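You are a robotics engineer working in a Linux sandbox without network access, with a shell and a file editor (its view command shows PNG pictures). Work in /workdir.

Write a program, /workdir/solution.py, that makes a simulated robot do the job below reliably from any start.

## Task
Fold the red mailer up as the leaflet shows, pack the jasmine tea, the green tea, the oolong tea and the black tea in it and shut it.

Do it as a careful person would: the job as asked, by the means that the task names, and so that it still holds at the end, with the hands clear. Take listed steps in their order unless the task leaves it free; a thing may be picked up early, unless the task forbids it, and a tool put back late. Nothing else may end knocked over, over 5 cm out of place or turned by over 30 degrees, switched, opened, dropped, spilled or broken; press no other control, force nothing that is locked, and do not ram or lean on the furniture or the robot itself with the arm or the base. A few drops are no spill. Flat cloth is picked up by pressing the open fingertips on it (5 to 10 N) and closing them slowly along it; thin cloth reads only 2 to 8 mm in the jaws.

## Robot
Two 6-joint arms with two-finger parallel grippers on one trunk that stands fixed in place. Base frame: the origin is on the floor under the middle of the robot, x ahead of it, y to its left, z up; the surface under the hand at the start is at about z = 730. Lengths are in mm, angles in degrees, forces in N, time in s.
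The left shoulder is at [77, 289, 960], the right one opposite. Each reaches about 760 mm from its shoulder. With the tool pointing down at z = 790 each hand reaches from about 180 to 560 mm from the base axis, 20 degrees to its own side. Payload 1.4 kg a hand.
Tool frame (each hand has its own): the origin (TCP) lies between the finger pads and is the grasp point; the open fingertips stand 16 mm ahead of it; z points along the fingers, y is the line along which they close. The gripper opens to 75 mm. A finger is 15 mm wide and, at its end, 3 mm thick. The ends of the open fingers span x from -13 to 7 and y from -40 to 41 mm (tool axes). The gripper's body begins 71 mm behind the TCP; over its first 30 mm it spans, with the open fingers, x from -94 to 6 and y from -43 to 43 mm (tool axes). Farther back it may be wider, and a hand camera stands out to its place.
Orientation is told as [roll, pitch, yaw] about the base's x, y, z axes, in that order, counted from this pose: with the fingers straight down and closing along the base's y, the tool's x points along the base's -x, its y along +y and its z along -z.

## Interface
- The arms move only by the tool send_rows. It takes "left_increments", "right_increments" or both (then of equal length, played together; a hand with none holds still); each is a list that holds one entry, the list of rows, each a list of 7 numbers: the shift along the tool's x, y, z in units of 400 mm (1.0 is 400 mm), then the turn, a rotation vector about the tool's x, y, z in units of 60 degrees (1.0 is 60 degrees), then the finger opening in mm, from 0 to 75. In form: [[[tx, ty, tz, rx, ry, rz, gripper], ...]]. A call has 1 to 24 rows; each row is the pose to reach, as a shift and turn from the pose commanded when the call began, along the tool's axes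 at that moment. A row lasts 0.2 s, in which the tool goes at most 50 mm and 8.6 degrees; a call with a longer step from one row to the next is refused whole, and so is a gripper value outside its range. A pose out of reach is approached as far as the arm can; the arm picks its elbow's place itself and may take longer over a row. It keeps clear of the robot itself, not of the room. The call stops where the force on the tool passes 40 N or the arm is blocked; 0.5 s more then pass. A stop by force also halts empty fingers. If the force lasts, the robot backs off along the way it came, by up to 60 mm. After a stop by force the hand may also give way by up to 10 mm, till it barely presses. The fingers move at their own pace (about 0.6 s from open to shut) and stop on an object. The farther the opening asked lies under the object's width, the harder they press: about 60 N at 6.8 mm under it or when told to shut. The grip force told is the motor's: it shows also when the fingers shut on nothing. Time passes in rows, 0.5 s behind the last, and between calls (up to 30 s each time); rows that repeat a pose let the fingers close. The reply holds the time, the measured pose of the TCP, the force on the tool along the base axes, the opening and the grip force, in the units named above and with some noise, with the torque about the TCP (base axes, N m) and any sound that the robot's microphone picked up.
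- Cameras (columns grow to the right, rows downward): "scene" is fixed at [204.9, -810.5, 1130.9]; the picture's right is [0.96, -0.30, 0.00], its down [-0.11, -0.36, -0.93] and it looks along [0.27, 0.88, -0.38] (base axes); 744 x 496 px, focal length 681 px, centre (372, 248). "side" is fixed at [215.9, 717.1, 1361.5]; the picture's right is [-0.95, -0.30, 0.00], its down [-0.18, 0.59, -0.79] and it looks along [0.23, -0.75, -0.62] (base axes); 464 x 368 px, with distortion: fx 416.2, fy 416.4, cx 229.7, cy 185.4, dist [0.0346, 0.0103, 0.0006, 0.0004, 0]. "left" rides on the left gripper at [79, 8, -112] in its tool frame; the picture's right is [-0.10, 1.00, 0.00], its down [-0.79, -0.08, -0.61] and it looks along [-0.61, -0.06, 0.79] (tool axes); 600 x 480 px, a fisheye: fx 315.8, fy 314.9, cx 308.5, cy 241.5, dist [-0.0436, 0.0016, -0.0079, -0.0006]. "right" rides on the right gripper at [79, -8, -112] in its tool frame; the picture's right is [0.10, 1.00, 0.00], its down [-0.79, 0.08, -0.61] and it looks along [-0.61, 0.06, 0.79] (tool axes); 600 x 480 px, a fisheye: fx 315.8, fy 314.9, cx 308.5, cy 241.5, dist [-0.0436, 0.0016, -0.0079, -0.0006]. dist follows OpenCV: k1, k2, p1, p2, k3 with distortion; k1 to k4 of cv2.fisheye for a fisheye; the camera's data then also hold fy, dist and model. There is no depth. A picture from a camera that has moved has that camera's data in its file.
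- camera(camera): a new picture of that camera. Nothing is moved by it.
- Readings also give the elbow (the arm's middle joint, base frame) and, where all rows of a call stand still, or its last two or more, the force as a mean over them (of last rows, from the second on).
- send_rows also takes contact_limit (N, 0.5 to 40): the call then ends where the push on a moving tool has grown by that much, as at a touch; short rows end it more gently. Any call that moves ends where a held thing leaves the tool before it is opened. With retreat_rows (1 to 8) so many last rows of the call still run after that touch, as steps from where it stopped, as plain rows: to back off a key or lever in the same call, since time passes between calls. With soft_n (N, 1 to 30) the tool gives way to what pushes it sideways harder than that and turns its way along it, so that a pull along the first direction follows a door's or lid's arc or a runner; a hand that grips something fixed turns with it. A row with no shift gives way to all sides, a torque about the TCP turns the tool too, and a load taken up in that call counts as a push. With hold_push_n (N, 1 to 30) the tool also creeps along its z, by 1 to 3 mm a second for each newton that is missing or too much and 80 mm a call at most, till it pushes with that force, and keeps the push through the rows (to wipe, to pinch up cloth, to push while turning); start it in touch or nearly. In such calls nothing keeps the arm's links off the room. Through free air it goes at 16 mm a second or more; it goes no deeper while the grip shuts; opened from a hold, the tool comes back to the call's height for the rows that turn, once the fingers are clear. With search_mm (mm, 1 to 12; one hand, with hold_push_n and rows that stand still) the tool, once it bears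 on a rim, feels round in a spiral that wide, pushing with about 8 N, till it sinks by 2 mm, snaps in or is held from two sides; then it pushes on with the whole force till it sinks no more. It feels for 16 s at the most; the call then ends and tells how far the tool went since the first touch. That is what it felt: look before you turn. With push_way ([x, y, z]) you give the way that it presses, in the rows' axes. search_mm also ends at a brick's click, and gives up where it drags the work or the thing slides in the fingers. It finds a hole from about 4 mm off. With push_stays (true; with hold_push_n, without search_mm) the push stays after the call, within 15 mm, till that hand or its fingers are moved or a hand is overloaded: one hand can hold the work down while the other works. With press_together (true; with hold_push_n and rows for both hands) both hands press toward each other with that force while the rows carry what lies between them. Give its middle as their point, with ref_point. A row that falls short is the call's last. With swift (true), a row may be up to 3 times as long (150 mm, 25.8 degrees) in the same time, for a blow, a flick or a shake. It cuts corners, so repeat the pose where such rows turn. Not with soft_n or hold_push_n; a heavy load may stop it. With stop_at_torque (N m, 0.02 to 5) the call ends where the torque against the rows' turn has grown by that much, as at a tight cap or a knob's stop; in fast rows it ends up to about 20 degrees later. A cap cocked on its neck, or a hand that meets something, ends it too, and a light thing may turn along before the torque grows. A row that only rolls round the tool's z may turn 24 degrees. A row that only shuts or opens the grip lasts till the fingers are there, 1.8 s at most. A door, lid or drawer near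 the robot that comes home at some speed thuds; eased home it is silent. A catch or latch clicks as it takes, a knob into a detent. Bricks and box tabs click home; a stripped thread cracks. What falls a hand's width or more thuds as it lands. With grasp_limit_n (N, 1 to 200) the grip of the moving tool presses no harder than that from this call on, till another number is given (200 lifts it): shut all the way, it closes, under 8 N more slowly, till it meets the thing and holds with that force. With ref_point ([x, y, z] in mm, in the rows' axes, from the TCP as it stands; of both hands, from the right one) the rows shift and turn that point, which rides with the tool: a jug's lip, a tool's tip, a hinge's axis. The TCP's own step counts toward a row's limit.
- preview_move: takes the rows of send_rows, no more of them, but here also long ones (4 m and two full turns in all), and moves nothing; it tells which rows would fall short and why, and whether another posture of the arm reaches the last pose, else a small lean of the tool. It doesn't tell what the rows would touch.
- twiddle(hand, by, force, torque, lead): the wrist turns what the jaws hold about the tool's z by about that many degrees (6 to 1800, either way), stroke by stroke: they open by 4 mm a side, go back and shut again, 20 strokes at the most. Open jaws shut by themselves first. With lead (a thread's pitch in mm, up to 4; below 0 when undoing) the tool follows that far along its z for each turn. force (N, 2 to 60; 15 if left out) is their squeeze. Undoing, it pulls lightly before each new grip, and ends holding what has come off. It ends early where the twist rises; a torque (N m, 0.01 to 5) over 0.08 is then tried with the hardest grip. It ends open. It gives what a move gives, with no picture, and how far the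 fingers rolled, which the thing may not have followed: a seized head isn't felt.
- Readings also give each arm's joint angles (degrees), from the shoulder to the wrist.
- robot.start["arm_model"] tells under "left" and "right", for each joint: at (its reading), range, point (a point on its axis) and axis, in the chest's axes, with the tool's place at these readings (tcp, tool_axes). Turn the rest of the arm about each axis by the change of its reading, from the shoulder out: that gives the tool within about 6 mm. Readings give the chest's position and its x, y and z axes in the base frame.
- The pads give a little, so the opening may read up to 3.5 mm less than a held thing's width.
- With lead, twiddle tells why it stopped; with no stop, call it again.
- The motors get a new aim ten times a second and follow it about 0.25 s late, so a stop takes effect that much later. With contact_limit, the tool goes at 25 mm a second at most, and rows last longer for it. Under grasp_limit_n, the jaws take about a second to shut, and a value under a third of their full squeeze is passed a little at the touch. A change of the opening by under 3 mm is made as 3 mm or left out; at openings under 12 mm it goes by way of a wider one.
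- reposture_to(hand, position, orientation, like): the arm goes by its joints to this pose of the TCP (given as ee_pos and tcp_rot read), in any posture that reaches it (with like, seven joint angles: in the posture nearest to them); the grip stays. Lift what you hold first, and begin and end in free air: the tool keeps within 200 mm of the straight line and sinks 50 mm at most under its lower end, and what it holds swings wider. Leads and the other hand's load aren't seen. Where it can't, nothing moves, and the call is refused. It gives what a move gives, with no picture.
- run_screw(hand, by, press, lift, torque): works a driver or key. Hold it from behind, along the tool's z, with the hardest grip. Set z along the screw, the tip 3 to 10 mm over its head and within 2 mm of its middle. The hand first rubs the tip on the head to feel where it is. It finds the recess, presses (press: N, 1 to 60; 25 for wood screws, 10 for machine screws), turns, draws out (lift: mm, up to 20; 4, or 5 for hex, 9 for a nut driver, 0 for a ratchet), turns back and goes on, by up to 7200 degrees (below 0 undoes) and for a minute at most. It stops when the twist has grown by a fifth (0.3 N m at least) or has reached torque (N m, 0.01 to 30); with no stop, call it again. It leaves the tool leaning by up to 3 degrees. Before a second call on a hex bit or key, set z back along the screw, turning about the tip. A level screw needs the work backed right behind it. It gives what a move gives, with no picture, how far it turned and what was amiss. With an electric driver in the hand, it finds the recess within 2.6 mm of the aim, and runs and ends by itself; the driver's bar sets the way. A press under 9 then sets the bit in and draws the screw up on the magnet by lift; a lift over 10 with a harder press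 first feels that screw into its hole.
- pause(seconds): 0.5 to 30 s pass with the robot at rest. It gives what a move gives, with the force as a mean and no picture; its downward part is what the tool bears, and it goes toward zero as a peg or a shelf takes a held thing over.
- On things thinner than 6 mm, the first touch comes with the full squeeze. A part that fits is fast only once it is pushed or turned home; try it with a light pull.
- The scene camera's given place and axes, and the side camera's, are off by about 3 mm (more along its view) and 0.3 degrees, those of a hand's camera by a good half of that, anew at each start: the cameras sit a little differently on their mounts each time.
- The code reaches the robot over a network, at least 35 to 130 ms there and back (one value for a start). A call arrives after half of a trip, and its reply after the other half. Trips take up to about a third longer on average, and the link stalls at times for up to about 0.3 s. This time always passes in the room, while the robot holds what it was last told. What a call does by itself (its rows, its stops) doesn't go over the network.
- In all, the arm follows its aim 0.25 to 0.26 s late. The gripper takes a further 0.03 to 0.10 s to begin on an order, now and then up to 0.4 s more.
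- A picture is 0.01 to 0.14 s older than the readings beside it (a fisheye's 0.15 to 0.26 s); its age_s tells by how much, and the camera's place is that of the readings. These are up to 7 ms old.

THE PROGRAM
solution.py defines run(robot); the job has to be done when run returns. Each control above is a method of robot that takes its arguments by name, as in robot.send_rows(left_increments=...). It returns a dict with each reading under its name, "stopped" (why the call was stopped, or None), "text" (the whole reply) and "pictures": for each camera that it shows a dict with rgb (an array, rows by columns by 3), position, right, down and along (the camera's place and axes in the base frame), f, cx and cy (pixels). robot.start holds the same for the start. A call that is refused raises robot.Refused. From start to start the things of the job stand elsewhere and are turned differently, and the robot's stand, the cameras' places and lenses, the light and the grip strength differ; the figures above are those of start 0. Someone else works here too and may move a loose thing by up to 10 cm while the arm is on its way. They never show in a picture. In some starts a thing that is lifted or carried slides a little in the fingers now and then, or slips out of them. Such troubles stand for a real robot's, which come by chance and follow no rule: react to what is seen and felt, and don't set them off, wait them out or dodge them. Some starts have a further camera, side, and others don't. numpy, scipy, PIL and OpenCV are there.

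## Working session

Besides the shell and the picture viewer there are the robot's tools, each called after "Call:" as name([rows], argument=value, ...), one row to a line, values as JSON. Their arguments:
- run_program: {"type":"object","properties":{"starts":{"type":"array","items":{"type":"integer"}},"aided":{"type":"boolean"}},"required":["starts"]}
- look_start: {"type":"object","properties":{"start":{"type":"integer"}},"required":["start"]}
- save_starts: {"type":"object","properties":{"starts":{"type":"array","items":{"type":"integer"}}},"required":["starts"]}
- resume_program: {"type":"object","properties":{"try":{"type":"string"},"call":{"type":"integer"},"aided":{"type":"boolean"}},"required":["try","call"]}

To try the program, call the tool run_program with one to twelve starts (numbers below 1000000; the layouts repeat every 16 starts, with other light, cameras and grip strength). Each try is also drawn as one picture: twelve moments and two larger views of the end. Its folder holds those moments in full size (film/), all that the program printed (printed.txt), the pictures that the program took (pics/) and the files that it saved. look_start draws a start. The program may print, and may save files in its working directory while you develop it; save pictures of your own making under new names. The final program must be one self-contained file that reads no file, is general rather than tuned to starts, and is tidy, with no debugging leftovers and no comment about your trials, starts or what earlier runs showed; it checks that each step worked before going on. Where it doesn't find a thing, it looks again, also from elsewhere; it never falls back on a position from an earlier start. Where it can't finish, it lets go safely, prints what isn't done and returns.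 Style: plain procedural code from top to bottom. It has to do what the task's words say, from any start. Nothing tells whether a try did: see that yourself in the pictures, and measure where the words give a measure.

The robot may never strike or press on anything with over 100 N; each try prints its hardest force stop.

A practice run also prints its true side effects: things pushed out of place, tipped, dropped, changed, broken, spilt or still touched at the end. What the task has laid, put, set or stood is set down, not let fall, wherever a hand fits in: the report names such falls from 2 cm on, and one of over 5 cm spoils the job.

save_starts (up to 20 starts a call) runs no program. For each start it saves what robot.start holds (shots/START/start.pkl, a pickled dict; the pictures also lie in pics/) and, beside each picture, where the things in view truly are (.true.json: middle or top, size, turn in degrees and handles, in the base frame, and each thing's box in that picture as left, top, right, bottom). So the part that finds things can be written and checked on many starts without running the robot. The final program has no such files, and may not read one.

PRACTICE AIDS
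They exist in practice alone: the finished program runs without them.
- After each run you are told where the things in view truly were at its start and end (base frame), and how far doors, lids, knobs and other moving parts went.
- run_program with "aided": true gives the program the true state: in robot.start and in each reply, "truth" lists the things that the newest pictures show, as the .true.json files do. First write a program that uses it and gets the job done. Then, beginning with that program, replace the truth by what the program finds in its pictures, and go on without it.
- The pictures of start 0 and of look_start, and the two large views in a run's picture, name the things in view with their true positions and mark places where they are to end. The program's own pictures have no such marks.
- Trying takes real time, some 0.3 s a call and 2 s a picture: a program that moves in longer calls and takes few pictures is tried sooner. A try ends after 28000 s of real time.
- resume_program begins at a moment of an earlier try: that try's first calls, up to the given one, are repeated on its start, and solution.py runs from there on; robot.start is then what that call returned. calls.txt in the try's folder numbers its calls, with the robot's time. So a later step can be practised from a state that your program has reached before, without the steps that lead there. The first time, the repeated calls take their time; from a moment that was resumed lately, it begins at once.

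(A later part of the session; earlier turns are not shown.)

```bash
cd /workdir; cat src/e_job.py; cat dev.py exp.py build.py
```

```text
# ---------------------------------------------------------------- basic moves

def bend(name):
    return s.angles.get(name, 0)


def opening(h):
    return s.reply[h + '_finger_gap']


def aimed(h, azimuth, tilt, spin):
    """An attitude given for the left hand, mirrored for the right."""
    return pointing(SIDE[h] * azimuth, tilt, SIDE[h] * spin)


def park(h):
    travel(h, rigid([330, SIDE[h] * 230, 1010], turn(Y, -25) @ turn(X, -SIDE[h] * 10) @ DOWN))


def grip(h, force):
    """Shut the jaws with that force, wait till they stand still, and tell their opening."""
    go(h, s.arm[h].aim, gap=[0], hold=2, grasp_limit_n=force)
    for _ in range(5):
        before = opening(h)
        call('pause', seconds=.5)
        if before - opening(h) < .5:
            break
    return opening(h)


def estimate(views, box, angles, unsure, loose):
    """The mailer's place and creases that fit the views: sought near box and, if that fits badly, far and wide."""
    fits = []
    for span in (0, 120):
        place, bent, clarity = scan_mailer(views, box, angles, {n: unsure.get(n, 3) for n in loose}, span)
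        fine = {n: min(unsure.get(n, 5), 5) for n in loose if n in unsure or bent[n] != angles.get(n, 0)}
        fits.append(fit_mailer(views, place, bent, (4, 4, 2), fine, (1, .3), (8, 6, 4, 3)))
        fits[-1].clarity = clarity
        if fits[-1].quality > .72:
            break
    return max(fits, key=lambda fit: fit.quality - .05 * (fit is not fits[0]))


def survey(hands, unsure=None):
    """Look, and bring the mailer's place and its creases up to date; unsure tells by how much a crease may be off."""
    fast = {f'{h} {n}' for h in s.latched for n in ('outer', 'inner', 'front ear', 'back ear')} | {'left top', 'right top'}
    loose = [n for n in NAMES[1:] if n not in fast and (len(s.latched) < 2 or n not in ('front', 'back'))]
    fit = estimate([snap(c) for c in (*s.fixed, *hands)], s.box, s.angles, unsure or {}, loose)
    fit.moved = max(np.divide(apart(s.box, fit.box), (12, 5))) > 1
    s.box, s.angles = fit.box, fit.angles
    return fit


def lever_pose(foot, inward, rot, roll, gap, up=0):
    """The hand with its inner fingertip on foot, rolled about that tip so that the outer finger rises."""
    side = np.sign((rot @ DOWN)[:, 1] @ inward)
    return at(np.array([*foot[:2], 2 + up]), turn(np.cross(Z, inward), roll) @ rot, (5, side * gap / 2, 16))


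def wrench(h, foot, inward, width, rot, rolls):
    """Crease a flat flap with one hand: a fingertip pins the card at foot and the other finger lifts the flap's edge."""
    side = np.sign((rot @ DOWN)[:, 1] @ inward)
    foot, shift = np.array([*foot, 0.]), np.zeros(3)

    def pose(roll, gap, up=0):
        return lever_pose(foot + shift, inward, rot, roll, gap, up)

    travel(h, pose(0, 72, 25), 72)
    for top in rolls:
        for _ in range(3):
            go(h, pose(-1.6, 72, -1), step=8, gap=[72])
            go(h, pose(-1.6, 72), force=-20 * Z, lever=(2, side * 28, 16), hold=2)
            miss = (tip(h, (5, side * 36, 16)) - foot) * [1, 1, 0]
            if abs(miss @ inward) < 3 and norm(miss) < 9:
                break
            shift -= miss * .8
            go(h, pose(0, 72, 6), force=[np.zeros(3)])
        go(h, pose(-1.6, width), gap=[0], lever=(2, side * 28, 16), hold=5, grasp_limit_n=8)
        roll = 0
        for wanted in (top / 2, top):
            gap = opening(h)
            if gap > .55 * width:
                roll = wanted
                go(h, pose(roll, gap), lever=(5, side * gap / 2, 16), hold=0)
        trace('top', h, (5, side * (opening(h) / 2 + 1), 16))
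        go(h, pose(roll, 72, 3), gap=[72], force=np.zeros(3), hold=2)
        shift -= miss * .8
        go(h, pose(0, 72, 6), hold=0)
    go(h, pose(-10, 72, 55), hold=2)


def sprung(most):
    """Where a crease comes to rest after it has been bent that far."""
    return max(0, .58 * (most - 15))


def arc(name, along, radius, keys, point=TIP):
    """Tool poses that lead a point of the tool along a panel's outer face as it turns; keys are (angle, attitude)."""
    _, p, d, _ = PANELS[name]
    spot = np.array([*p, -1.]) + np.array([*d, 0]) * radius + np.abs([d[1], d[0], 0]) * along
    poses, forces = [], []
    for (a, A), (b, B) in zip(keys, keys[1:]):
        count = int(max(abs(b - a) / 11, np.degrees(norm(rotvec(A.T @ B))) / 6)) + 1
        for t in np.arange(len(poses) > 0, count + 1) / count:
            angle = a + (b - a) * t
            C = carried(name, {**s.angles, name: angle})
            spring = max(0, angle - max(bend(name), sprung(max(k for k, _ in keys) if b < a else angle)))
            poses.append(at(apply(C, spot), A @ unrotvec(rotvec(A.T @ B) * t), point))
            forces.append(s.box[:3, :3] @ C[:3, 2] * CREASE[name.split()[-1]] * (spring + min(spring, 15)) / radius)
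    return poses, forces


def push(h, poses, forces, point=TIP, hold=0):
    """Lead a point of the tool along poses with these forces, while a hand that holds the mailer braces against them."""
    plans, other = {h: plan(h, poses, forces=forces, lever=point, hold=hold)}, s.arm[OTHER[h]]
    if other.holds:
        pushes = [(apply(M, point), force * [1, 1, 0]) for M, force in zip(poses, forces)]
        plans[OTHER[h]] = plan(OTHER[h], [other.aim] * len(poses), hold=hold, against=pushes)
    play(plans)


def lead(h, poses, forces, point=TIP):
    """Push along poses, and every few rows shift the path by what the finger has lagged. Tells the last shift."""
    shift = np.zeros(3)
    for rows in np.array_split(np.arange(len(poses)), (len(poses) + 2) // 3) + [[-1]]:
        push(h, [rigid(shift) @ poses[i] for i in rows], [forces[i] for i in rows], point, hold=1)
        lag = apply(poses[rows[-1]], point) - apply(tool(h), point)
        shift += .8 * lag
        shift *= min(1, 20 / norm(shift))
    return shift


def overfold(h, name, along, radius, keys, point=TIP):
    """Push a panel over with a fingertip, far enough for its crease to stay upright, and let it come back."""
    poses, forces = arc(name, along, radius, keys, point)
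    top = int(np.argmax(norm(forces, axis=1))) + 1
    shift = lead(h, poses[:top], forces[:top], point)
    trace('over', h, point)
    push(h, [rigid(shift * k) @ M for k, M in zip(np.linspace(.7, 0, len(poses) - top), poses[top:])], forces[top:], point)
    s.angles[name] = max(bend(name), sprung(max(k for k, _ in keys)))


def sweep(h, name, along, radius, table):
    """Bring the shut fingers behind a flap from its free edge and overfold it; the table holds (angle, *attitude)."""
    angles, attitudes = zip(*[(row[0], aimed(h, *row[1:])) for row in table])
    start = max(angles[0], min(bend(name), 80) - 20)
    k = max(1, np.searchsorted(angles[:np.argmax(angles)], start + 1))
    first = between(rigid(0, attitudes[k - 1]), rigid(0, attitudes[k]), (start - angles[k - 1]) / (angles[k] - angles[k - 1]))
    keys = [(start, first[:3, :3]), *zip(angles[k:], attitudes[k:])]
    inside, outside = (arc(name, along, r, keys)[0][0] for r in (radius, 62))
    travel(h, backed(outside, 10, 10), 0)
    go(h, outside, inside, step=12)
    overfold(h, name, along, radius, keys)
    go(h, backed(s.arm[h].aim, 55, 10), force=np.zeros(3), hold=2)


def mixed(first, last, t):
    return {n: first.get(n, 0) * (1 - t) + last.get(n, first.get(n, 0)) * t for n in {**first, **last}}


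def clear_of_table(M, gap, height=8):
    """The tool pose M, lifted so far that the open hand keeps that height above the table."""
    balls = hand_balls(gap)
    return backed(M, up=max(0, s.table + height - (apply(M, balls[:, :3])[:, 2] - balls[:, 3]).min()))


def take(h, name, G, angles=None, way=None, gap=30, force=40):
    """Bring the open jaws round a panel, along the fingers or from the given way, and grip it with its creases at angles."""
    angles = {**s.angles, **(angles or {})}
    M = s.box @ carried(name, angles) @ G
    inside = clear_of_table(M, gap)
    outside = backed(inside, 40) if way is None else rigid(s.box[:3, :3] @ way) @ inside
    travel(h, backed(outside, up=15), gap)
    go(h, backed(outside, up=3), inside, step=10, hold=2)
    grip(h, force)
    go(h, M, hold=1)
    trace('took', h)
    if not .7 < opening(h) < 12:
        raise Trouble(f'the {h} hand has missed the {name}')
    s.angles = angles
    s.arm[h].holds = name, G


def held_path(h, angles, box, count):
    name, G = s.arm[h].holds
    return [between(s.box, box, t) @ carried(name, mixed(s.angles, angles, t)) @ G for t in np.arange(1, count + 1) / count]


def swing(hands, angles, box=None, hold=1, down=0):
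    """Bend creases to these angles, and slide the mailer to box, by the panels that the hands hold."""
    box = s.box if box is None else box
    count = int(max(sum(abs(v - bend(n)) for n, v in angles.items()) / 7, *np.divide(apart(s.box, box), (20, 4)))) + 1
    play({h: plan(h, held_path(h, angles, box, count), forces=[-Z * down], hold=hold, lever=(0, 0, 0)) for h in hands})
    s.box = box
    s.angles.update(angles)
    trace('swung', hands[0])


def anchor(h, force=9):
    """Press the side that the hand holds down on the table."""
    go(h, s.arm[h].aim, force=-Z * force, lever=(2, 0, 42), hold=2)


def regrip(h, G, force):
    """Loosen the jaws, turn them on the panel to the grasp G and grip again."""
    name = s.arm[h].holds[0]
    s.arm[h].holds = None
    go(h, s.arm[h].aim, gap=[14], hold=0)
    B = s.box @ carried(name, s.angles) @ G
    shift = rigid(TIP)
    follow(h, [between(s.arm[h].aim @ shift, B @ shift, t) @ inv(shift) for t in np.arange(1, 9) / 8])
    if grip(h, force) < .7:
        raise Trouble(f'the {h} hand has lost the {name}')
    s.arm[h].holds = name, G


def let_go(h, gap=30, back=45, up=10):
    """Stop pushing, open the jaws and draw them back."""
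    a = s.arm[h]
    a.holds = None
    if a.force.any():
        go(h, a.aim, force=np.zeros(3), hold=1)
    go(h, a.aim, gap=[gap], hold=0)
    go(h, backed(a.aim, back, up), step=15, hold=1)


def trace(*what):
    pass
"development helpers: checkpoints, truth, dry runs"
import pickle,sys,os,time,traceback
import core
from core import *
np.set_printoptions(precision=1,suppress=True,linewidth=200)
s.n=0; s.truth={}; s.dry=False; s.verbose=False
SHORT={'front wall':'front','back wall':'back','tuck flap':'tuck'}
def short(n):
    n=n[len('red mailer '):]
    return SHORT.get(n,n.replace(' wall top',' top').replace(' wall','').replace('lid wing','wing'))
def take_truth(r):
    for t in r.get('truth') or []: s.truth[t['name']]=t; t['call']=s.n
_call=core.call
def call(name,**kw):
    if s.dry: return None
    s.n+=1
    try: r=_call(name,**kw)
    except Trouble: raise
    take_truth(r)
    if name!='camera':
        for l in r['text'].split('\n'):
            if not (l.startswith(('left_','right_','clock','chest')) or 'allow a turn' in l): print('  !',s.n,l)
    return r
core.call=call
def save(name):
    if s.dry: return
    pickle.dump({k:v for k,v in s.__dict__.items() if k not in('robot','reply','dry','verbose')},open(name+'.pkl','wb')); print('CHECKPOINT',name,'call',s.n)
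def load(robot,f):
    s.__dict__.update(pickle.load(open(f,'rb'))); s.robot=robot; s.reply=robot.start
def true_angles(): return {short(n):t['now'] for n,t in s.truth.items() if 'now' in t}
def true_box():
    m=s.truth['red mailer']; return on_table(*m['centre'][:2],m['yaw']+90)
def true_teas(): return {n:rigid([*t['centre'][:2],t['centre'][2]-10],turn(Z,t['yaw'])) for n,t in s.truth.items() if n.endswith(' tea')}
def state(tag=''):
    if s.dry: return print(tag)
    m=s.truth.get('red mailer')
    if m: print(tag,'T',*np.int32(m['centre'][:2]),int(wrap(m['yaw']+90)),m.get('tilt') or '',' '.join('%s%s%d'%(''.join(w[0] for w in short(n).split()) if ' ' in short(n) else short(n),'=' if t['call']==s.n else '~',round(t['now'])) for n,t in s.truth.items() if abs(t.get('now',0))>1 and (t['call']==s.n or s.__dict__.get('stale')) and not any(k in n for k in s.__dict__.get('mute',()))))
def look(tag,*cams):
    for c in cams or ('scene',): call('camera',camera=c)
    state(tag)
def show(tag,h,point=TIP):
    if s.dry: return
    a=s.arm[h]; M=inv(s.box)@tool(h); A=inv(s.box)@a.aim; t=np.r_[point,1]
    print(tag,h[0],'tip',M[:3]@t,'err',(M-A)[:3]@t,np.degrees(rotvec(M[:3,:3]@A[:3,:3].T)).round(),'F',s.reply[h+'_wrist_force'],'g',s.reply[h+'_finger_gap'],end=' '); state()
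def guarded(main):
    def run(robot):
        try: main(robot)
        except Trouble as e: print('ERR',e,[(f.name,f.lineno) for f in traceback.extract_tb(sys.exc_info()[2])][1:]); look('end',L,R,'scene')
    return run
def make_dry():
    s.dry=True
    def send(plans,**kw):
        for h,rows in plans.items():
            a=s.arm[h]; worst={}; m=99; other=balls_now(OTHER[h]); F=folded(s.angles); j3=999
            for r in rows:
                m=min(m,spare(a,r.told)); j3=min(j3,np.degrees(r.q[2]))
                b=arm_balls(a.true,r.q,r.gap)
                for k,v in room(b[b[:,3]>4],other,F).items(): worst[k]=min(worst.get(k,999),v)
            a.q=a.motors=r.q; a.gap=r.gap
            st=[f for f in traceback.extract_stack() if f.name not in('send','follow','go','travel','play')][-2:]
            bad={k:round(v) for k,v in worst.items() if v<{'table':2,'mailer':-4}.get(k,12)}
            if m<8 or j3<48 or bad or s.verbose: print('   ',*[f'{f.name}:{f.lineno}' for f in st],h,'marg %.0f'%m,np.degrees(r.q).round(),bad)
    core.send=send
    def rest(h,lift=0):
        a=s.arm[h]; a.command=forward(a.read,a.motors)[0]; a.aim,a.aim_q,a.force,a.way,a.lost=tool(h),a.q,np.zeros(3),np.zeros(6),False
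    core.rest=rest; globals()['rest']=rest
    s.dry_gap=True

def trace(tag,h=None,point=TIP):
    if s.dry: return
    if h: print(tag,h[0],tip(h,point),'g',s.reply[h+'_finger_gap'],s.reply[h+'_gripper_force'],'F',s.reply[h+'_wrist_force'],end=' ')
    state('' if h else tag)
core.trace=trace
_fit=core.fit_mailer
def fit_mailer(views,box,angles,place_sd,angle_sd,*a):
    fit=_fit(views,box,angles,place_sd,angle_sd,*a)
    if len(s.sightings)>6 and place_sd[0]>1 and 'red mailer' in s.truth:
        T=true_angles(); fresh={short(n) for n,t in s.truth.items() if 'now' in t and t['call']>s.n-len(views)}
        if s.__dict__.get('keep',1): pickle.dump(dict(views=[(v.name,v.picture,v.camera,v.balls) for v in views],box=box,angles=dict(angles),sd=angle_sd,T=T,fresh=fresh,tbox=true_box(),table=s.table),open('sv%03d.pkl'%s.n,'wb'))
        D=inv(true_box())@fit.box
        print('  sv',s.n,'off',D[:2,3].round(),'%.1f'%heading(D),'moved %.0f %.0f'%apart(box,fit.box),'q %.2f n %d'%(fit.quality,fit.count),' '.join('%s %.0f/%.0f%s'%(''.join(w[0] for w in n.split()) if ' ' in n else n,fit.angles.get(n,0),T.get(n,np.nan),'' if n in fresh else '?') for n in angle_sd))
    return fit
core.fit_mailer=fit_mailer
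def steps(robot,names,start=None):
    if start: load(robot,start)
    else: begin(robot)
    for i,n in enumerate(names):
        print('##',n,'call',s.n,'t',s.reply.get('clock')); exec(n,core.__dict__); save('c%d'%s.n)
from dev import *
core.look=look; core.show=show; core.state=state
def slow_push(h, poses, forces, point=TIP, hold=0, n=2):
    for i in range(0,len(poses),n):
        _push(h,poses[i:i+n],forces[i:i+n],point,hold if i+n>=len(poses) else 0)
        a=s.arm[h]; o=OTHER[h]
        print('aim',apply(inv(s.box)@a.aim,point).round(),'err',(tip(h,point)-apply(inv(s.box)@a.aim,point)).round(),'ff',(a.force@s.box[:3,:3]).round(1),'holder',(tip(o)-apply(inv(s.box)@s.arm[o].aim,TIP)).round(),end=' '); state()
_push=core.push
def slow(on=True): core.push=slow_push if on else _push
core.slow=slow
core.true_angles=true_angles; core.true_box=true_box
import glob
src=''.join(open(f).read() for f in sorted(glob.glob('/workdir/src/[a-z]_*.py')))
open('/workdir/core.py','w').write(src)
```

```bash
cd /workdir; head -c 29000 src/f_steps.py
```

```text
# ---------------------------------------------------------------- finding things

def find_and_calibrate():
    s.box, _ = find_blank([snap(c, s.robot.start['pictures'][c]) for c in s.fixed])
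    for h in HANDS:
        park(h)
    views = [snap(c) for c in s.fixed]
    s.box = fit_mailer(views, find_blank(views)[0], {}, (10, 10, 4), {}, (3, .3), (12, 8, 6, 6)).box
    for c in s.fixed:
        sight(c)
    middle = apply(s.box, [50, 0, 0])
    shift = np.clip((middle - [440, 0, 0]) * [.6, .6, 0], [-35, -70, 0], [25, 70, 0])
    for h in HANDS:
        for x, y, z, yaw, pitch, lean in ((430, 150, 860, -10, 15, 40), (440, 60, 830, 10, 20, 0), (400, -20, 820, 45, 40, 5),
                                          (330, 60, 830, 95, 5, 0), (430, 70, 810, 90, 42, -5), (450, 140, 810, 30, 0, 25)):
            poses = [at(shift * k + [x, SIDE[h] * y, z], attitude(h, yaw, pitch, lean), frame=np.eye(4)) for k in (1, .5, 0)]
            travel(h, max(poses, key=lambda M: min(ease(h, [M]), 10)), 60, hold=3)
            if sight(h) and len(s.sightings) % 2 == 0:
                calibrate()
        park(h)
    worst = calibrate()
    trace(f'calibrated {len(s.sightings)} {worst:.1f} {s.box[:3, 3]} {heading(s.box):.1f}')


def find_teas(names):
    for h in HANDS:
        travel(h, rigid([335, SIDE[h] * 300, 920], turn(Y, -3) @ DOWN), 75, hold=3)
    views = [snap(c) for c in (*s.fixed, *HANDS)]
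    for name in names:
        s.teas[name], quality = find_tea(name, views, (450, 0, s.table), (280, 520))
        trace(f'{name} {s.teas[name][:2, 3]} {heading(s.teas[name]):.0f} {quality:.2f}')
    for h in HANDS:
        park(h)


# ---------------------------------------------------------------- the teas

def tea_grasp(yaw, pitch, lean=0):
    """The tool across a tea's width, in the tea's frame."""
    return at([0, 0, 5], turn(Z, yaw) @ turn(Y, -pitch) @ turn(X, lean), frame=np.eye(4))


def crowding(name, place):
    """How unwelcome a place is for a tea because of the other teas."""
    return sum(max(0, 100 - norm((place - M)[:2, 3])) / 3 for n, M in s.teas.items() if n != name)


def plan_tea(name, goals, pitches):
    """The hand, grasp and goal that serve best to move a tea; goals are (place, how unwelcome)."""
    place, best = s.teas[name], (-99,)
    for h, yaw, pitch, lean in product(HANDS, (90, -90), pitches, (0, 10, -10, 20, -20)):
        unhandy = abs(pitch - pitches[0]) / 15 + abs(lean) / 3 + 2 * (SIDE[h] * place[1, 3] < 0)
        if 14 - unhandy > best[0]:
            G, level = tea_grasp(yaw, pitch, lean), tea_grasp(yaw, pitch)
            pick = min(ease(h, [place @ G, backed(place @ G, 35, 25)], 72, name), 14)
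            for goal, unwelcome in goals:
                if pick - unhandy - unwelcome > best[0]:
                    goal = goal @ rigid(0, turn(Z, -yaw))
                    score = min(pick, ease(h, [goal @ level, backed(goal @ level, 30)], 56, name)) - unhandy - unwelcome
                    best = max(best, (score, h, G, level, goal), key=lambda b: b[0])
    trace(f'plan {name} {best[0]:.0f} {best[1:2]}')
    return best


def move_tea(name, goals, pitches=(15, 0, 30, 42), height=35):
    """Pick a tea up and set it down on the best of the goals, whose x axes give the way of its long side."""
    for _ in range(4):
        score, *choice = plan_tea(name, goals, pitches)
        if score < -6:
            raise Trouble(f'the {name} is out of reach')
        h, G, level, goal = choice
        park(OTHER[h])
        travel(h, backed(s.teas[name] @ G, 35, 25), 72, hold=3)
        place, quality = find_tea(name, [snap(h)], s.teas[name][:3, 3], (130, 130))
        place = place @ rigid(0, turn(Z, 180 * (abs(wrap(heading(place) - heading(s.teas[name]))) > 90)))
        moved, s.teas[name] = apart(place, s.teas[name]), place
        trace(f'close {name} {place[:2, 3]} {heading(place):.0f} {quality:.2f} {moved[0]:.0f}')
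        if moved[0] < 20 and moved[1] < 15:
            break
    a = s.arm[h]
    go(h, backed(place @ G, 30, 5), place @ G, step=10, hold=2)
    if not 38 < grip(h, 10) < 52:
        raise Trouble(f'the {h} hand has missed the {name}')
    trace('tea', h)
    del s.teas[name]
    a.holds = name, level
    go(h, backed(a.aim, up=40), step=15)
    M = goal @ level
    travel(h, backed(M, height / 3, height), hold=3)
    trace('above', h)
    go(h, backed(M, 3, height / 3), backed(M, up=8), step=10, hold=1)
    go(h, backed(M, up=-1), step=3, hold=2)
    trace('down', h)
    a.holds, s.teas[name] = None, goal
    go(h, a.aim, gap=[54], hold=0)
    go(h, backed(a.aim, 6, height / 2), backed(a.aim, height / 3, height), step=15, hold=1)


def station(y, heading, x=405):
    return on_table(x, y, heading)


def work_room():
    """A map, 4 mm to the pixel, of how far each spot of the table is from where the mailer and the hands will go."""
    mask = np.ones((240, 360), np.uint8)
    blank = [panel[3] for panel in PANELS.values()]
    left, right, wing, walls = ([(u0, v0), (u1, v0), (u1, v1), (u0, v1)] for u0, u1, v0, v1 in (
        (-30, 40, 200, 248), (-30, 40, -248, -200), (150, 225, 130, 215), (-115, 115, -190, 190)))
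    first, second = station(40, 6, s.work_x), station(45, 18, s.work_x)
    uses = [(dragged(first, t), blank + [left if s.first == L else right]) for t in np.linspace(0, 1, 15)] + [(first, [left, right]), (second, blank + [wing])]
    for box, shapes in uses + [(station(*p), [walls]) for p in ((35, 10), (-10, 20), (35, -13), (-25, 14))]:
        for shape in shapes:
            points = apply(box, np.c_[shape, np.zeros(len(shape))])
            cv2.fillPoly(mask, [np.int32((points[:, 1::-1] + [720, 0]) * 4)], 0, shift=4)
    return cv2.distanceTransform(mask, cv2.DIST_L2, 5) * 4


def tea_outline(place):
    return apply(place, [(x, y, 0) for x in (-23, 0, 23) for y in (-35, 0, 35)])


def make_room():
    """Move the teas that lie where the folding needs room a little aside."""
    blank = apply(s.box, RIM_POINT)
    s.far = max(640, blank[:, 0].max() + 10)
    s.work_x = np.clip(s.far - 285, 355, 372)
    teas, s.teas = s.teas, {}
    s.first = max(HANDS, key=lambda side: min(plan_lift(side)[0], plan_drag(side, station(40, 6, s.work_x))[0] / 4) + 3 * SIDE[side])
    s.teas = teas
    known = np.vstack([blank] + [tea_outline(place) for place in s.teas.values()])
    low, high = known.min(0), known.max(0)
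    free = work_room()

    def clearance(place):
        i = np.clip((tea_outline(place)[:, :2] + [0, 720]) / 4 + .5, 0, [239, 359]).astype(int)
        return free[i[:, 0], i[:, 1]].min()

    for name in sorted(s.teas, key=lambda n: clearance(s.teas[n])):
        place = s.teas[name]
        if clearance(place) < 8:
            goals = []
            for x in np.arange(max(low[0] + 40, 270), high[0] - 30, 15):
                for y in np.arange(low[1] + 14, 480, 15):
                    goal = on_table(x, y, np.degrees(np.arctan2(y - 300, x - 60)) * (y > 0))
                    goals.append((goal, norm((goal - place)[:2, 3]) / 100 + max(0, 20 - clearance(goal @ rigid(0, turn(Z, 90)))) / 2 + crowding(name, goal)))
            goals = sorted(goals, key=lambda g: g[1])[:40:4]
            move_tea(name, [(goal, unwelcome - goals[0][1]) for goal, unwelcome in goals])


# ---------------------------------------------------------------- the folding

def hold(h, place):
    """The hand takes its own side of the mailer, the other lets go, and the mailer is slid to place and pressed down."""
    other = OTHER[h]

    def slide(k, goal):
        if max(np.divide(apart(s.box, goal), (12, 4))) > 1:
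            if not s.arm[OTHER[k]].holds:
                park(OTHER[k])
            swing([k], {}, goal, down=2)

    if not s.arm[h].holds:
        if h in s.latched:
            name, G = 'floor', at([0, SIDE[h] * 89, 35], turn(Y, -35), frame=np.eye(4))
        else:
            name, G = h + ' inner', grasp(h + ' inner', -10, 30, 25)
        if s.arm[other].holds and s.arm[other].holds[0].endswith('inner'):
            grips = {h: (name, G), other: s.arm[other].holds}
            slide(other, max((between(s.box, place, t) for t in (0, .25, .5, .75, 1)), key=lambda box: min(
                10, *(ease(k, [backed(box @ carried(n, s.angles) @ K, 40, 15)]) for k, (n, K) in grips.items()))))
            anchor(other)
        travel(h, backed(s.box @ carried(name, s.angles) @ G, 40, 15), 30, hold=3)
        survey([h], {} if h in s.latched else {name: 6})
        take(h, name, G, force=20 if h in s.latched else 40)
    if s.arm[other].holds:
        let_go(other)
    slide(h, place)
    anchor(h)


def plan_lift(side):
    """The hand and attitude that serve best to give the flat inner wall of a side its first bend."""
    g, options = SIDE[side], []
    for h in HANDS:
        for yaw in (0, 180):
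            for pitch in (25, 17, 33, 10, 41):
                rot = turn(Z, yaw) @ turn(Y, -pitch)
                poses = [lever_pose((0, g * 151), -g * Y, rot, *k) for k in ((-10, 72, 55), (0, 72), (23, 56), (46, 44))]
                options.append((min(ease(h, poses, 72), 14) - abs(pitch - 25) / 8 - 2 * (h != side), h, rot))
    return max(options, key=lambda o: o[0])


def dragged(goal, t):
    """The mailer's place part way to goal; a wide turn is made mostly before it comes near the robot."""
    shifted = between(s.box, goal, t ** 2 if apart(s.box, goal)[1] > 75 else t)
    return rigid(shifted[:3, 3], between(s.box, goal, t)[:3, :3])


def plan_drag(side, goal):
    """The hand and grasp that bring the mailer farthest toward goal by a side's inner wall, and how far that is."""
    g, name = SIDE[side], side + ' inner'
    grasps = [(h, grasp(name, 0, 27, slant * toe, toe), abs(slant - 22) / 8 + 3 * (h != side))
              for h in HANDS for toe in (1, -1) for slant in (25, 12, 38, 0)]

    def holding(h, G, t, angle, gap=5):
        M = dragged(goal, t) @ carried(name, {name: angle}) @ G
        return ease(h, [M] if gap == 5 else [backed(rigid(dragged(goal, t)[:3, 1] * g * 36 * (angle < 50)) @ M, 40 * (angle > 50), 20)], gap)

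    options = []
    for h, G, unhandy in grasps:
        least, way = holding(h, G, 0, 48 if bend(name) < 45 else 68, 36), 0
        for t in np.linspace(0, 1, 11):
            here = min(least, holding(h, G, t, 80))
            if here < 6:
                break
            least, way = here, t
        curl = 0 if side in s.curled else np.clip(max(holding(h, G, t, 135) for t in (0, way)), 0, 14)
        options.append((way * 30 + min(least, 14) + curl - unhandy, h, G, way))
    score, h, G, way = max(options, key=lambda o: o[0])
    if way < 1:
        way = max((min(10, holding(h, G, t, 58, 30), max(min(holding(k, K, t, 68, 36), holding(k, K, min(t + .3, 1), 80))
                                                         for k, K, _ in grasps)), t) for t in np.arange(0, way + .01, .1))[1]
    curl = max((min(holding(h, G, t, 135), 14), t) for t in (0, way))
    return score, h, G, way, None if curl[0] < 5 or side in s.curled else curl[1]


def free_hand(h):
    if s.arm[h].holds:
        let_go(h)
    if not s.arm[OTHER[h]].holds:
        park(OTHER[h])


def curl_side(side):
    """Bend the inner wall of a side up, bring the mailer to the middle by it and crease it well."""
    g, name = SIDE[side], side + ' inner'
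    goal = station(40, 6, s.work_x)
    if bend(name) < 20:
        score, h, rot = plan_lift(side)
        trace(f'lift {side} {h} {score:.0f}')
        free_hand(h)
        wrench(h, (0, g * 151), -g * Y, 62, rot, (46, 46))
        s.angles[name] = 30
        survey([h], {name: 15, side + ' top': 2})
    for _ in range(4):
        score, h, G, way, curl = plan_drag(side, goal)
        trace(f'take {side} {h} {score:.0f} {way:.1f} {curl}')
        free_hand(h)
        if bend(name) < 45:
            take(h, name, G, {name: 48}, (0, g * 36, 0), 36)
        else:
            take(h, name, G, {name: bend(name) + 10}, gap=40)
        if s.arm[OTHER[h]].holds:
            let_go(OTHER[h])
            park(OTHER[h])
        swing([h], {name: 80}, hold=0)
        for t, place in [(t, dragged(goal, t)) for t in np.linspace(0, way, int(apart(s.box, goal)[1] / 30) + 2)]:
            if t:
                swing([h], {}, place)
            if curl is not None and t >= curl:
                swing([h], {side + ' top': 55})
                swing([h], {side + ' top': 0}, hold=0)
                s.curled.add(side)
                curl = None
        swing([h], {name: 58})
        if way < 1 or h != side:
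            let_go(h)
            s.angles[name] = 58 if side in s.curled else 38
        survey(HANDS, {name: 10}, (8, 8, 4))
        if way == 1 and side in s.curled:
            return
    raise Trouble('the mailer could not be brought to the middle')


def raise_back():
    """Crease the left wing, and by it crank the back wall far over."""
    wing = 'left wing'
    hold(R, station(45, 18, s.work_x))
    rots = [turn(Y, -pitch) for pitch in (32, 38, 44)]
    rot = max(rots, key=lambda r: min(ease(L, [lever_pose((180, 75), -Y, r, *k) for k in ((0, 72), (42, 44))], 72), 10))
    travel(L, lever_pose((180, 75), -Y, rot, -10, 72, 55), 72, hold=3)
    survey([L])
    wrench(L, (180, 75), -Y, 57, rot, (42, 42))
    s.angles[wing] = 27
    survey([L], {wing: 10})
    take(L, wing, grasp(wing, 182, 25, -15), {wing: 48}, (0, 36, 0), 36)
    swing([L], {'back': 30, wing: 30})
    swing([L], {'back': 70, wing: 8})
    swing(HANDS, {}, station(-12, 20, 402))
    anchor(R)
    regrip(L, grasp(wing, 187, 22, -58), 50)
    swing([L], {'back': 110, wing: 3})
    swing([L], {'back': 142, wing: 0})
    swing([L], {'back': 76, wing: -4})
    let_go(L, back=60)
    s.angles.update({'back': 66, wing: 10})
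    survey([L], {'back': 10, 'lid': 4, wing: 8})


def raise_front():
    """Crease the front wall, push it over, and press it down hard enough for it to stand upright."""
    hold(R, station(35, 10, 402))
    rot = attitude(L, 90, 25)
    travel(L, lever_pose((-50, 50), X, rot, -10, 72, 55), 72, hold=3)
    survey([L], {'back': 3})
    wrench(L, (-50, 50), X, 64, rot, (24, 34, 34))
    s.angles['front'] = 22
    survey([L], {'front': 15})
    rot, point = attitude(L, 90, 20, -25), (2, -18, 16)
    travel(L, at([-130, 40, 25], rot, point), 36)
    go(L, at([-120, 40, 9], rot, point), step=10)
    overfold(L, 'front', 40, 45, [(11, rot), (90, rot), (155, attitude(L, 90, 20, -10)), (100, rot)], point)
    go(L, backed(s.arm[L].aim, 40, 30), force=np.zeros(3), hold=2)
    s.angles['front'] = 73
    survey([L], {'front': 10})
    A, B = aimed(L, 0, 30, -90), aimed(L, 0, 10, -90)
    poses, forces = arc('front', 30, 50, [(62, A), (100, A), (143, B)])
    travel(L, backed(poses[0], 15, 15), 0)
    go(L, poses[0], step=10)
    push(L, poses, forces)
    go(L, arc('front', 30, 50, [(140, B), (158, B)])[0][-1], force=s.box[:3, :3] @ [.3, 0, -.95] * 26, step=4, lever=TIP, hold=11)
    trace('forced', L)
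    go(L, poses[-1], force=forces[-1], lever=TIP, step=5, hold=0)
    push(L, poses[:1:-1], np.zeros((len(poses) - 2, 3)))
    go(L, backed(s.arm[L].aim, 30, 20), hold=2)
    s.angles.update({'front': 88, 'left front ear': -25, 'right front ear': -25})
    survey([L], {'front': 6, 'left front ear': 10, 'right front ear': 10, 'back': 3})


def fold_front_ear(h):
    name = h + ' front ear'
    sweep(h, name, -85, 35, [(-46, -10, 15, -85), (20, -45, 45, -105), (90, -100, 40, -95), (168, -110, 40, -95), (110, -100, 40, -95)])
    s.angles['front'] -= 12
    survey([h], {name: 10, 'front': 8})


def fold_back_ear(h, table):
    name = h + ' back ear'
    sweep(h, name, 87, 36, table)
    s.angles['back'] -= 12 * (bend(name) > 70)
    survey([h], {name: 10, 'back': 8})


def right_front(h):
    """Push the front wall upright again."""
    rot = aimed(h, 0, 30, -90)
    keys = [(min(62, bend('front') - 8), rot), (96, rot), (78, rot)]
    first = arc('front', SIDE[h] * 40, 45, keys)[0][0]
    travel(h, backed(first, 15, 15), 0)
    go(h, first, step=10)
    overfold(h, 'front', SIDE[h] * 40, 45, keys)
    s.angles['front'] = 89
    go(h, backed(s.arm[h].aim, 30, 40), force=np.zeros(3), hold=2)


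def astride(h, v, z, tilt, u=34, point=TIP):
    return at([u, SIDE[h] * v, z], turn(X, -SIDE[h] * tilt) @ turn(Y, -54), point)


def raise_side(h):
    """Carry the outer wall of a side upright once, so that it stays raised."""
    if not s.arm[h].holds:
        take(h, h + ' inner', grasp(h + ' inner', -10, 30, 25))
    for outer, inner in ((30, 45), (60, 28), (94, 12), (50, 45)):
        swing([h], {h + ' outer': outer, h + ' inner': inner}, hold=0)
    let_go(h, back=25, up=28)
    s.angles.update({h + ' outer': 38, h + ' inner': 52})


def roll_side(h):
    """Scoop the side up between the open jaws, roll its inner wall in over the ears and rock it home."""
    travel(h, astride(h, 186, 54, 50, 34), 48, hold=3)
    survey([h], {h + ' outer': 8, h + ' inner': 8, 'front': 4, 'back': 4})
    for v, z, tilt, gap in ((160, 59, 50, 48), (130, 68, 50, 48), (103, 68, 48, 50), (74, 62, 45, 52), (73, 50, 31, 46),
                            (74, 42, 17, 39), (76.5, 36, 6, 32), (84.5, 31, 0, 15)):
        go(h, astride(h, v, z, tilt), gap=gap, step=10, hold=0)
        trace(str((v, z)), h)
        if tilt == 45 and not s.latched:
            swing([OTHER[h]], {'back': 89}, down=6)


def bear(h, poses, gap, **options):
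    """Go through the poses while pressing down with 30 N."""
    follow(h, poses, [gap], hold=0, hold_push_n=30, push_way=(s.arm[h].command[:3, :3].T @ -Z).tolist(), **options)
    trace('bore', h, THROAT)


def latch(h):
    """Press the ridge of a side down with the gripper's throat: first with the inner wall hanging free, which sets the
    ridge's crease, and then with the wall squeezed flat, so that both tabs click into their slots."""
    heard = s.heard

    def pose(roll, z=62):
        return astride(h, 86, z, -roll, -42, THROAT)

    go(h, pose(4, 68), step=4, lever=THROAT)
    for _ in range(4):
        go(h, pose(5), force=-Z * 10, hold=2)
        go(h, pose(3), gap=[24], hold=2)
        go(h, pose(3), force=-Z * 24, hold=2)
        bear(h, [pose(roll) for roll in [3] * 8 + [5, 6, 4, 2] * 4], 24)
        bear(h, [pose(2)] * 12, 0, grasp_limit_n=6)
        rest(h)
        go(h, pose(1, 64), force=-Z * 2, lever=THROAT, hold=2)
        grip(h, 8)
        trace('flat', h, THROAT)
        go(h, pose(1), force=-Z * 22, hold=2)
        bear(h, [pose(1)] * 10, 0)
        rest(h)
        if s.heard >= heard + 2:
            s.latched.add(h)
            break
    go(h, astride(h, 89, 72, 0, -42, THROAT), gap=[30], hold=0)
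    go(h, backed(s.arm[h].aim, up=45), hold=2)
    s.angles.update({h + ' outer': 90, h + ' top': 85, h + ' inner': 95, h + ' front ear': 90, h + ' back ear': 90})
    survey([h], {'front': 4, 'back': 4})
    if h not in s.latched:
        raise Trouble(f'the {h} wall has not clicked home')


def fold_ears():
    hold(R, station(-10, 20, 400))
    survey([L], {'back': 3})
    fold_front_ear(L)
    fold_back_ear(L, [(-18, -150, 45, 90), (30, -90, 45, 30), (90, -45, 40, 35), (168, -10, 50, 20), (110, -45, 42, 30)])
    hold(L, station(30, -15))
    survey([R], {'back': 3})
    fold_back_ear(R, [(-20, -100, 30, 70), (30, -75, 40, 40), (90, -60, 40, 20), (112, -55, 40, 17), (70, -62, 40, 25)])
    fold_front_ear(R)
    right_front(R)


def left_wall():
    hold(L, station(38, -12, 408))
    survey([R], {'right back ear': 5, 'back': 5, 'front': 4})
    take(R, 'right back ear', grasp('right back ear', 90, 34, -36))
    swing([R], {'back': 77}, down=6)
    raise_side(L)
    roll_side(L)
    latch(L)


def right_wall():
    hold(L, station(-25, 14))
    survey([R], {'right back ear': 5, 'back': 4})
    sweep(R, 'right back ear', 97, 36, [(0, -50, 46, -95), (168, -50, 46, -95), (110, -50, 46, -95)])
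    survey([R], {'right back ear': 8, 'back': 4})
    raise_side(R)
    roll_side(R)
    let_go(L)
    park(L)
    latch(R)


def pack():
    hold(R, station(0, 0))
    let_go(R)
    survey(HANDS, {'back': 2, 'lid': 3})
    stacks = {1: 0, -1: 0}
    while len(s.packed) < 4:
        g = min(stacks, key=stacks.get)
        name = max((n for n in s.teas if n not in s.packed), key=lambda n: g * s.teas[n][1, 3])
        slot = [(s.box @ rigid([1, g * 31, 2 + 20 * stacks[g]]), 0)]
        if plan_tea(name, slot, [36])[0] < 6:
            spots = [on_table(x, np.sign(s.teas[name][1, 3]) * y, 0) for x in (380, 440, 500) for y in (200, 260)]
            move_tea(name, [(spot, crowding(name, spot)) for spot in spots])
        move_tea(name, slot, [36], 66 - 16 * stacks[g])
        stacks[g] += 1
        s.packed.add(name)


def fold_wing(h):
    name = h + ' wing'
    sweep(h, name, 161, 38, [(-25, -50, 50, 50), (90, -45, 60, 45), (177, -22, 71, 42), (115, -40, 62, 45)])
    survey([h], {name: 8, 'lid': 4})


def fold_flaps():
    """One hand holds the lid through its right wing while the other folds the left wing and the tuck flap; then they swap."""
    hold(R, station(0, -8))
    let_go(R)
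    G = grasp('right wing', 165, -12, -15)
    travel(R, backed(s.box @ carried('lid', s.angles) @ G, 75, 15), 40, hold=3)
    survey([R], {'lid': 3, 'right wing': 6, 'left wing': 6})
    take(R, 'right wing', G, {'right wing': 0}, (0, -75, 20), 40, 50)
    anchor(R, 4)
    fold_wing(L)


def fold_tuck():
    sweep(L, 'tuck', -40, 43, [(-30, 0, 35, 0), (90, 0, 35, 0), (155, 0, 55, 0), (105, 0, 55, 0)])
    survey([L], {'tuck': 10, 'lid': 3})


def fold_last():
    take(L, 'front', inv(carried('front', s.angles)) @ at([-55, 45, 40], pointing(-90, 40, -90), frame=np.eye(4)), {}, (-8, 18, 32), 24)
    anchor(L, 8)
    let_go(R, 40, 75)
    fold_wing(R)
    let_go(L, 24, 40)


def corner(h, lid, tuck, tilt, slack=0, radius=35):
    """The tool pose and opening that put the near fingertip on the tuck flap and the far finger behind the lid."""
    front = apply(carried('tuck', {'back': 90, 'lid': lid, 'tuck': tuck}), [224 + radius, 0, 0])
    inner, lean = 180 - tuck - lid + tilt, max(0, lid - tilt)
    gap = radius * (sin(inner) + cos(inner) * sin(lean) / cos(lean)) + 2 + slack
    return at(front, pointing(0, tilt, -SIDE[h] * 90), (2, -SIDE[h] * gap / 2, 16)), gap


def on_lid(h, lid, tilt, gap, back=33):
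    """The tool pose that puts the far fingertip on the lid."""
    B = apply(carried('lid', {'back': 90, 'lid': lid}), [224 - back, 0, 0])
    return at(B, pointing(0, tilt, -SIDE[h] * 90), (2, SIDE[h] * gap / 2, 16))


def shut(h):
    """Pinch the tuck flap toward the lid, carry both down till the flap is behind the front wall, and press the lid home."""
    park(OTHER[h])
    rot, point = pointing(0, 18, -SIDE[h] * 90), (2, -SIDE[h] * 27, 16)
    poses, forces = arc('tuck', 0, 36, [(bend('tuck') - 15, rot), (136, rot)], point)
    travel(h, backed(poses[0], 20), 54, hold=3)
    go(h, poses[0], step=10, grasp_limit_n=20)
    shift = lead(h, poses, [-Z * 1.7 * norm(force) for force in forces], point)
    trace('rammed', h, point)
    poses, gaps = zip(*[corner(h, 0, 136, 18, slack) for slack in (15, 10, 5, 0)])
    follow(h, [rigid(shift) @ M for M in poses], gaps, [s.arm[h].force], hold=3)
    trace('pinched', h)
    for part in ((4, 8, 12, 16), (20, 25, 30, 35), (40, 45, 50, 55), (60, 65, 70)):
        poses, gaps = zip(*[corner(h, lid, 136, np.interp(lid, [10, 70], [18, 48])) for lid in part])
        follow(h, poses, gaps, -Z * 2, hold=1)
        trace(f'carried {apply(inv(s.box) @ poses[-1], TIP)}', h)
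    follow(h, [on_lid(h, 71 + k, 44 - 5.5 * k, gap) for k, gap in enumerate(np.linspace(28, 48, 9))], 48, hold=0)
    trace('opened', h)
    follow(h, [on_lid(h, lid, 0, 48) for lid in (82, 86, 90)], forces=-Z * 8, lever=(2, SIDE[h] * 24, 16), hold=4)
    trace('pressed', h, (2, SIDE[h] * 24, 16))
    go(h, backed(s.arm[h].aim, up=60), force=[np.zeros(3)], step=10, hold=3)
    trace('free', h)
```

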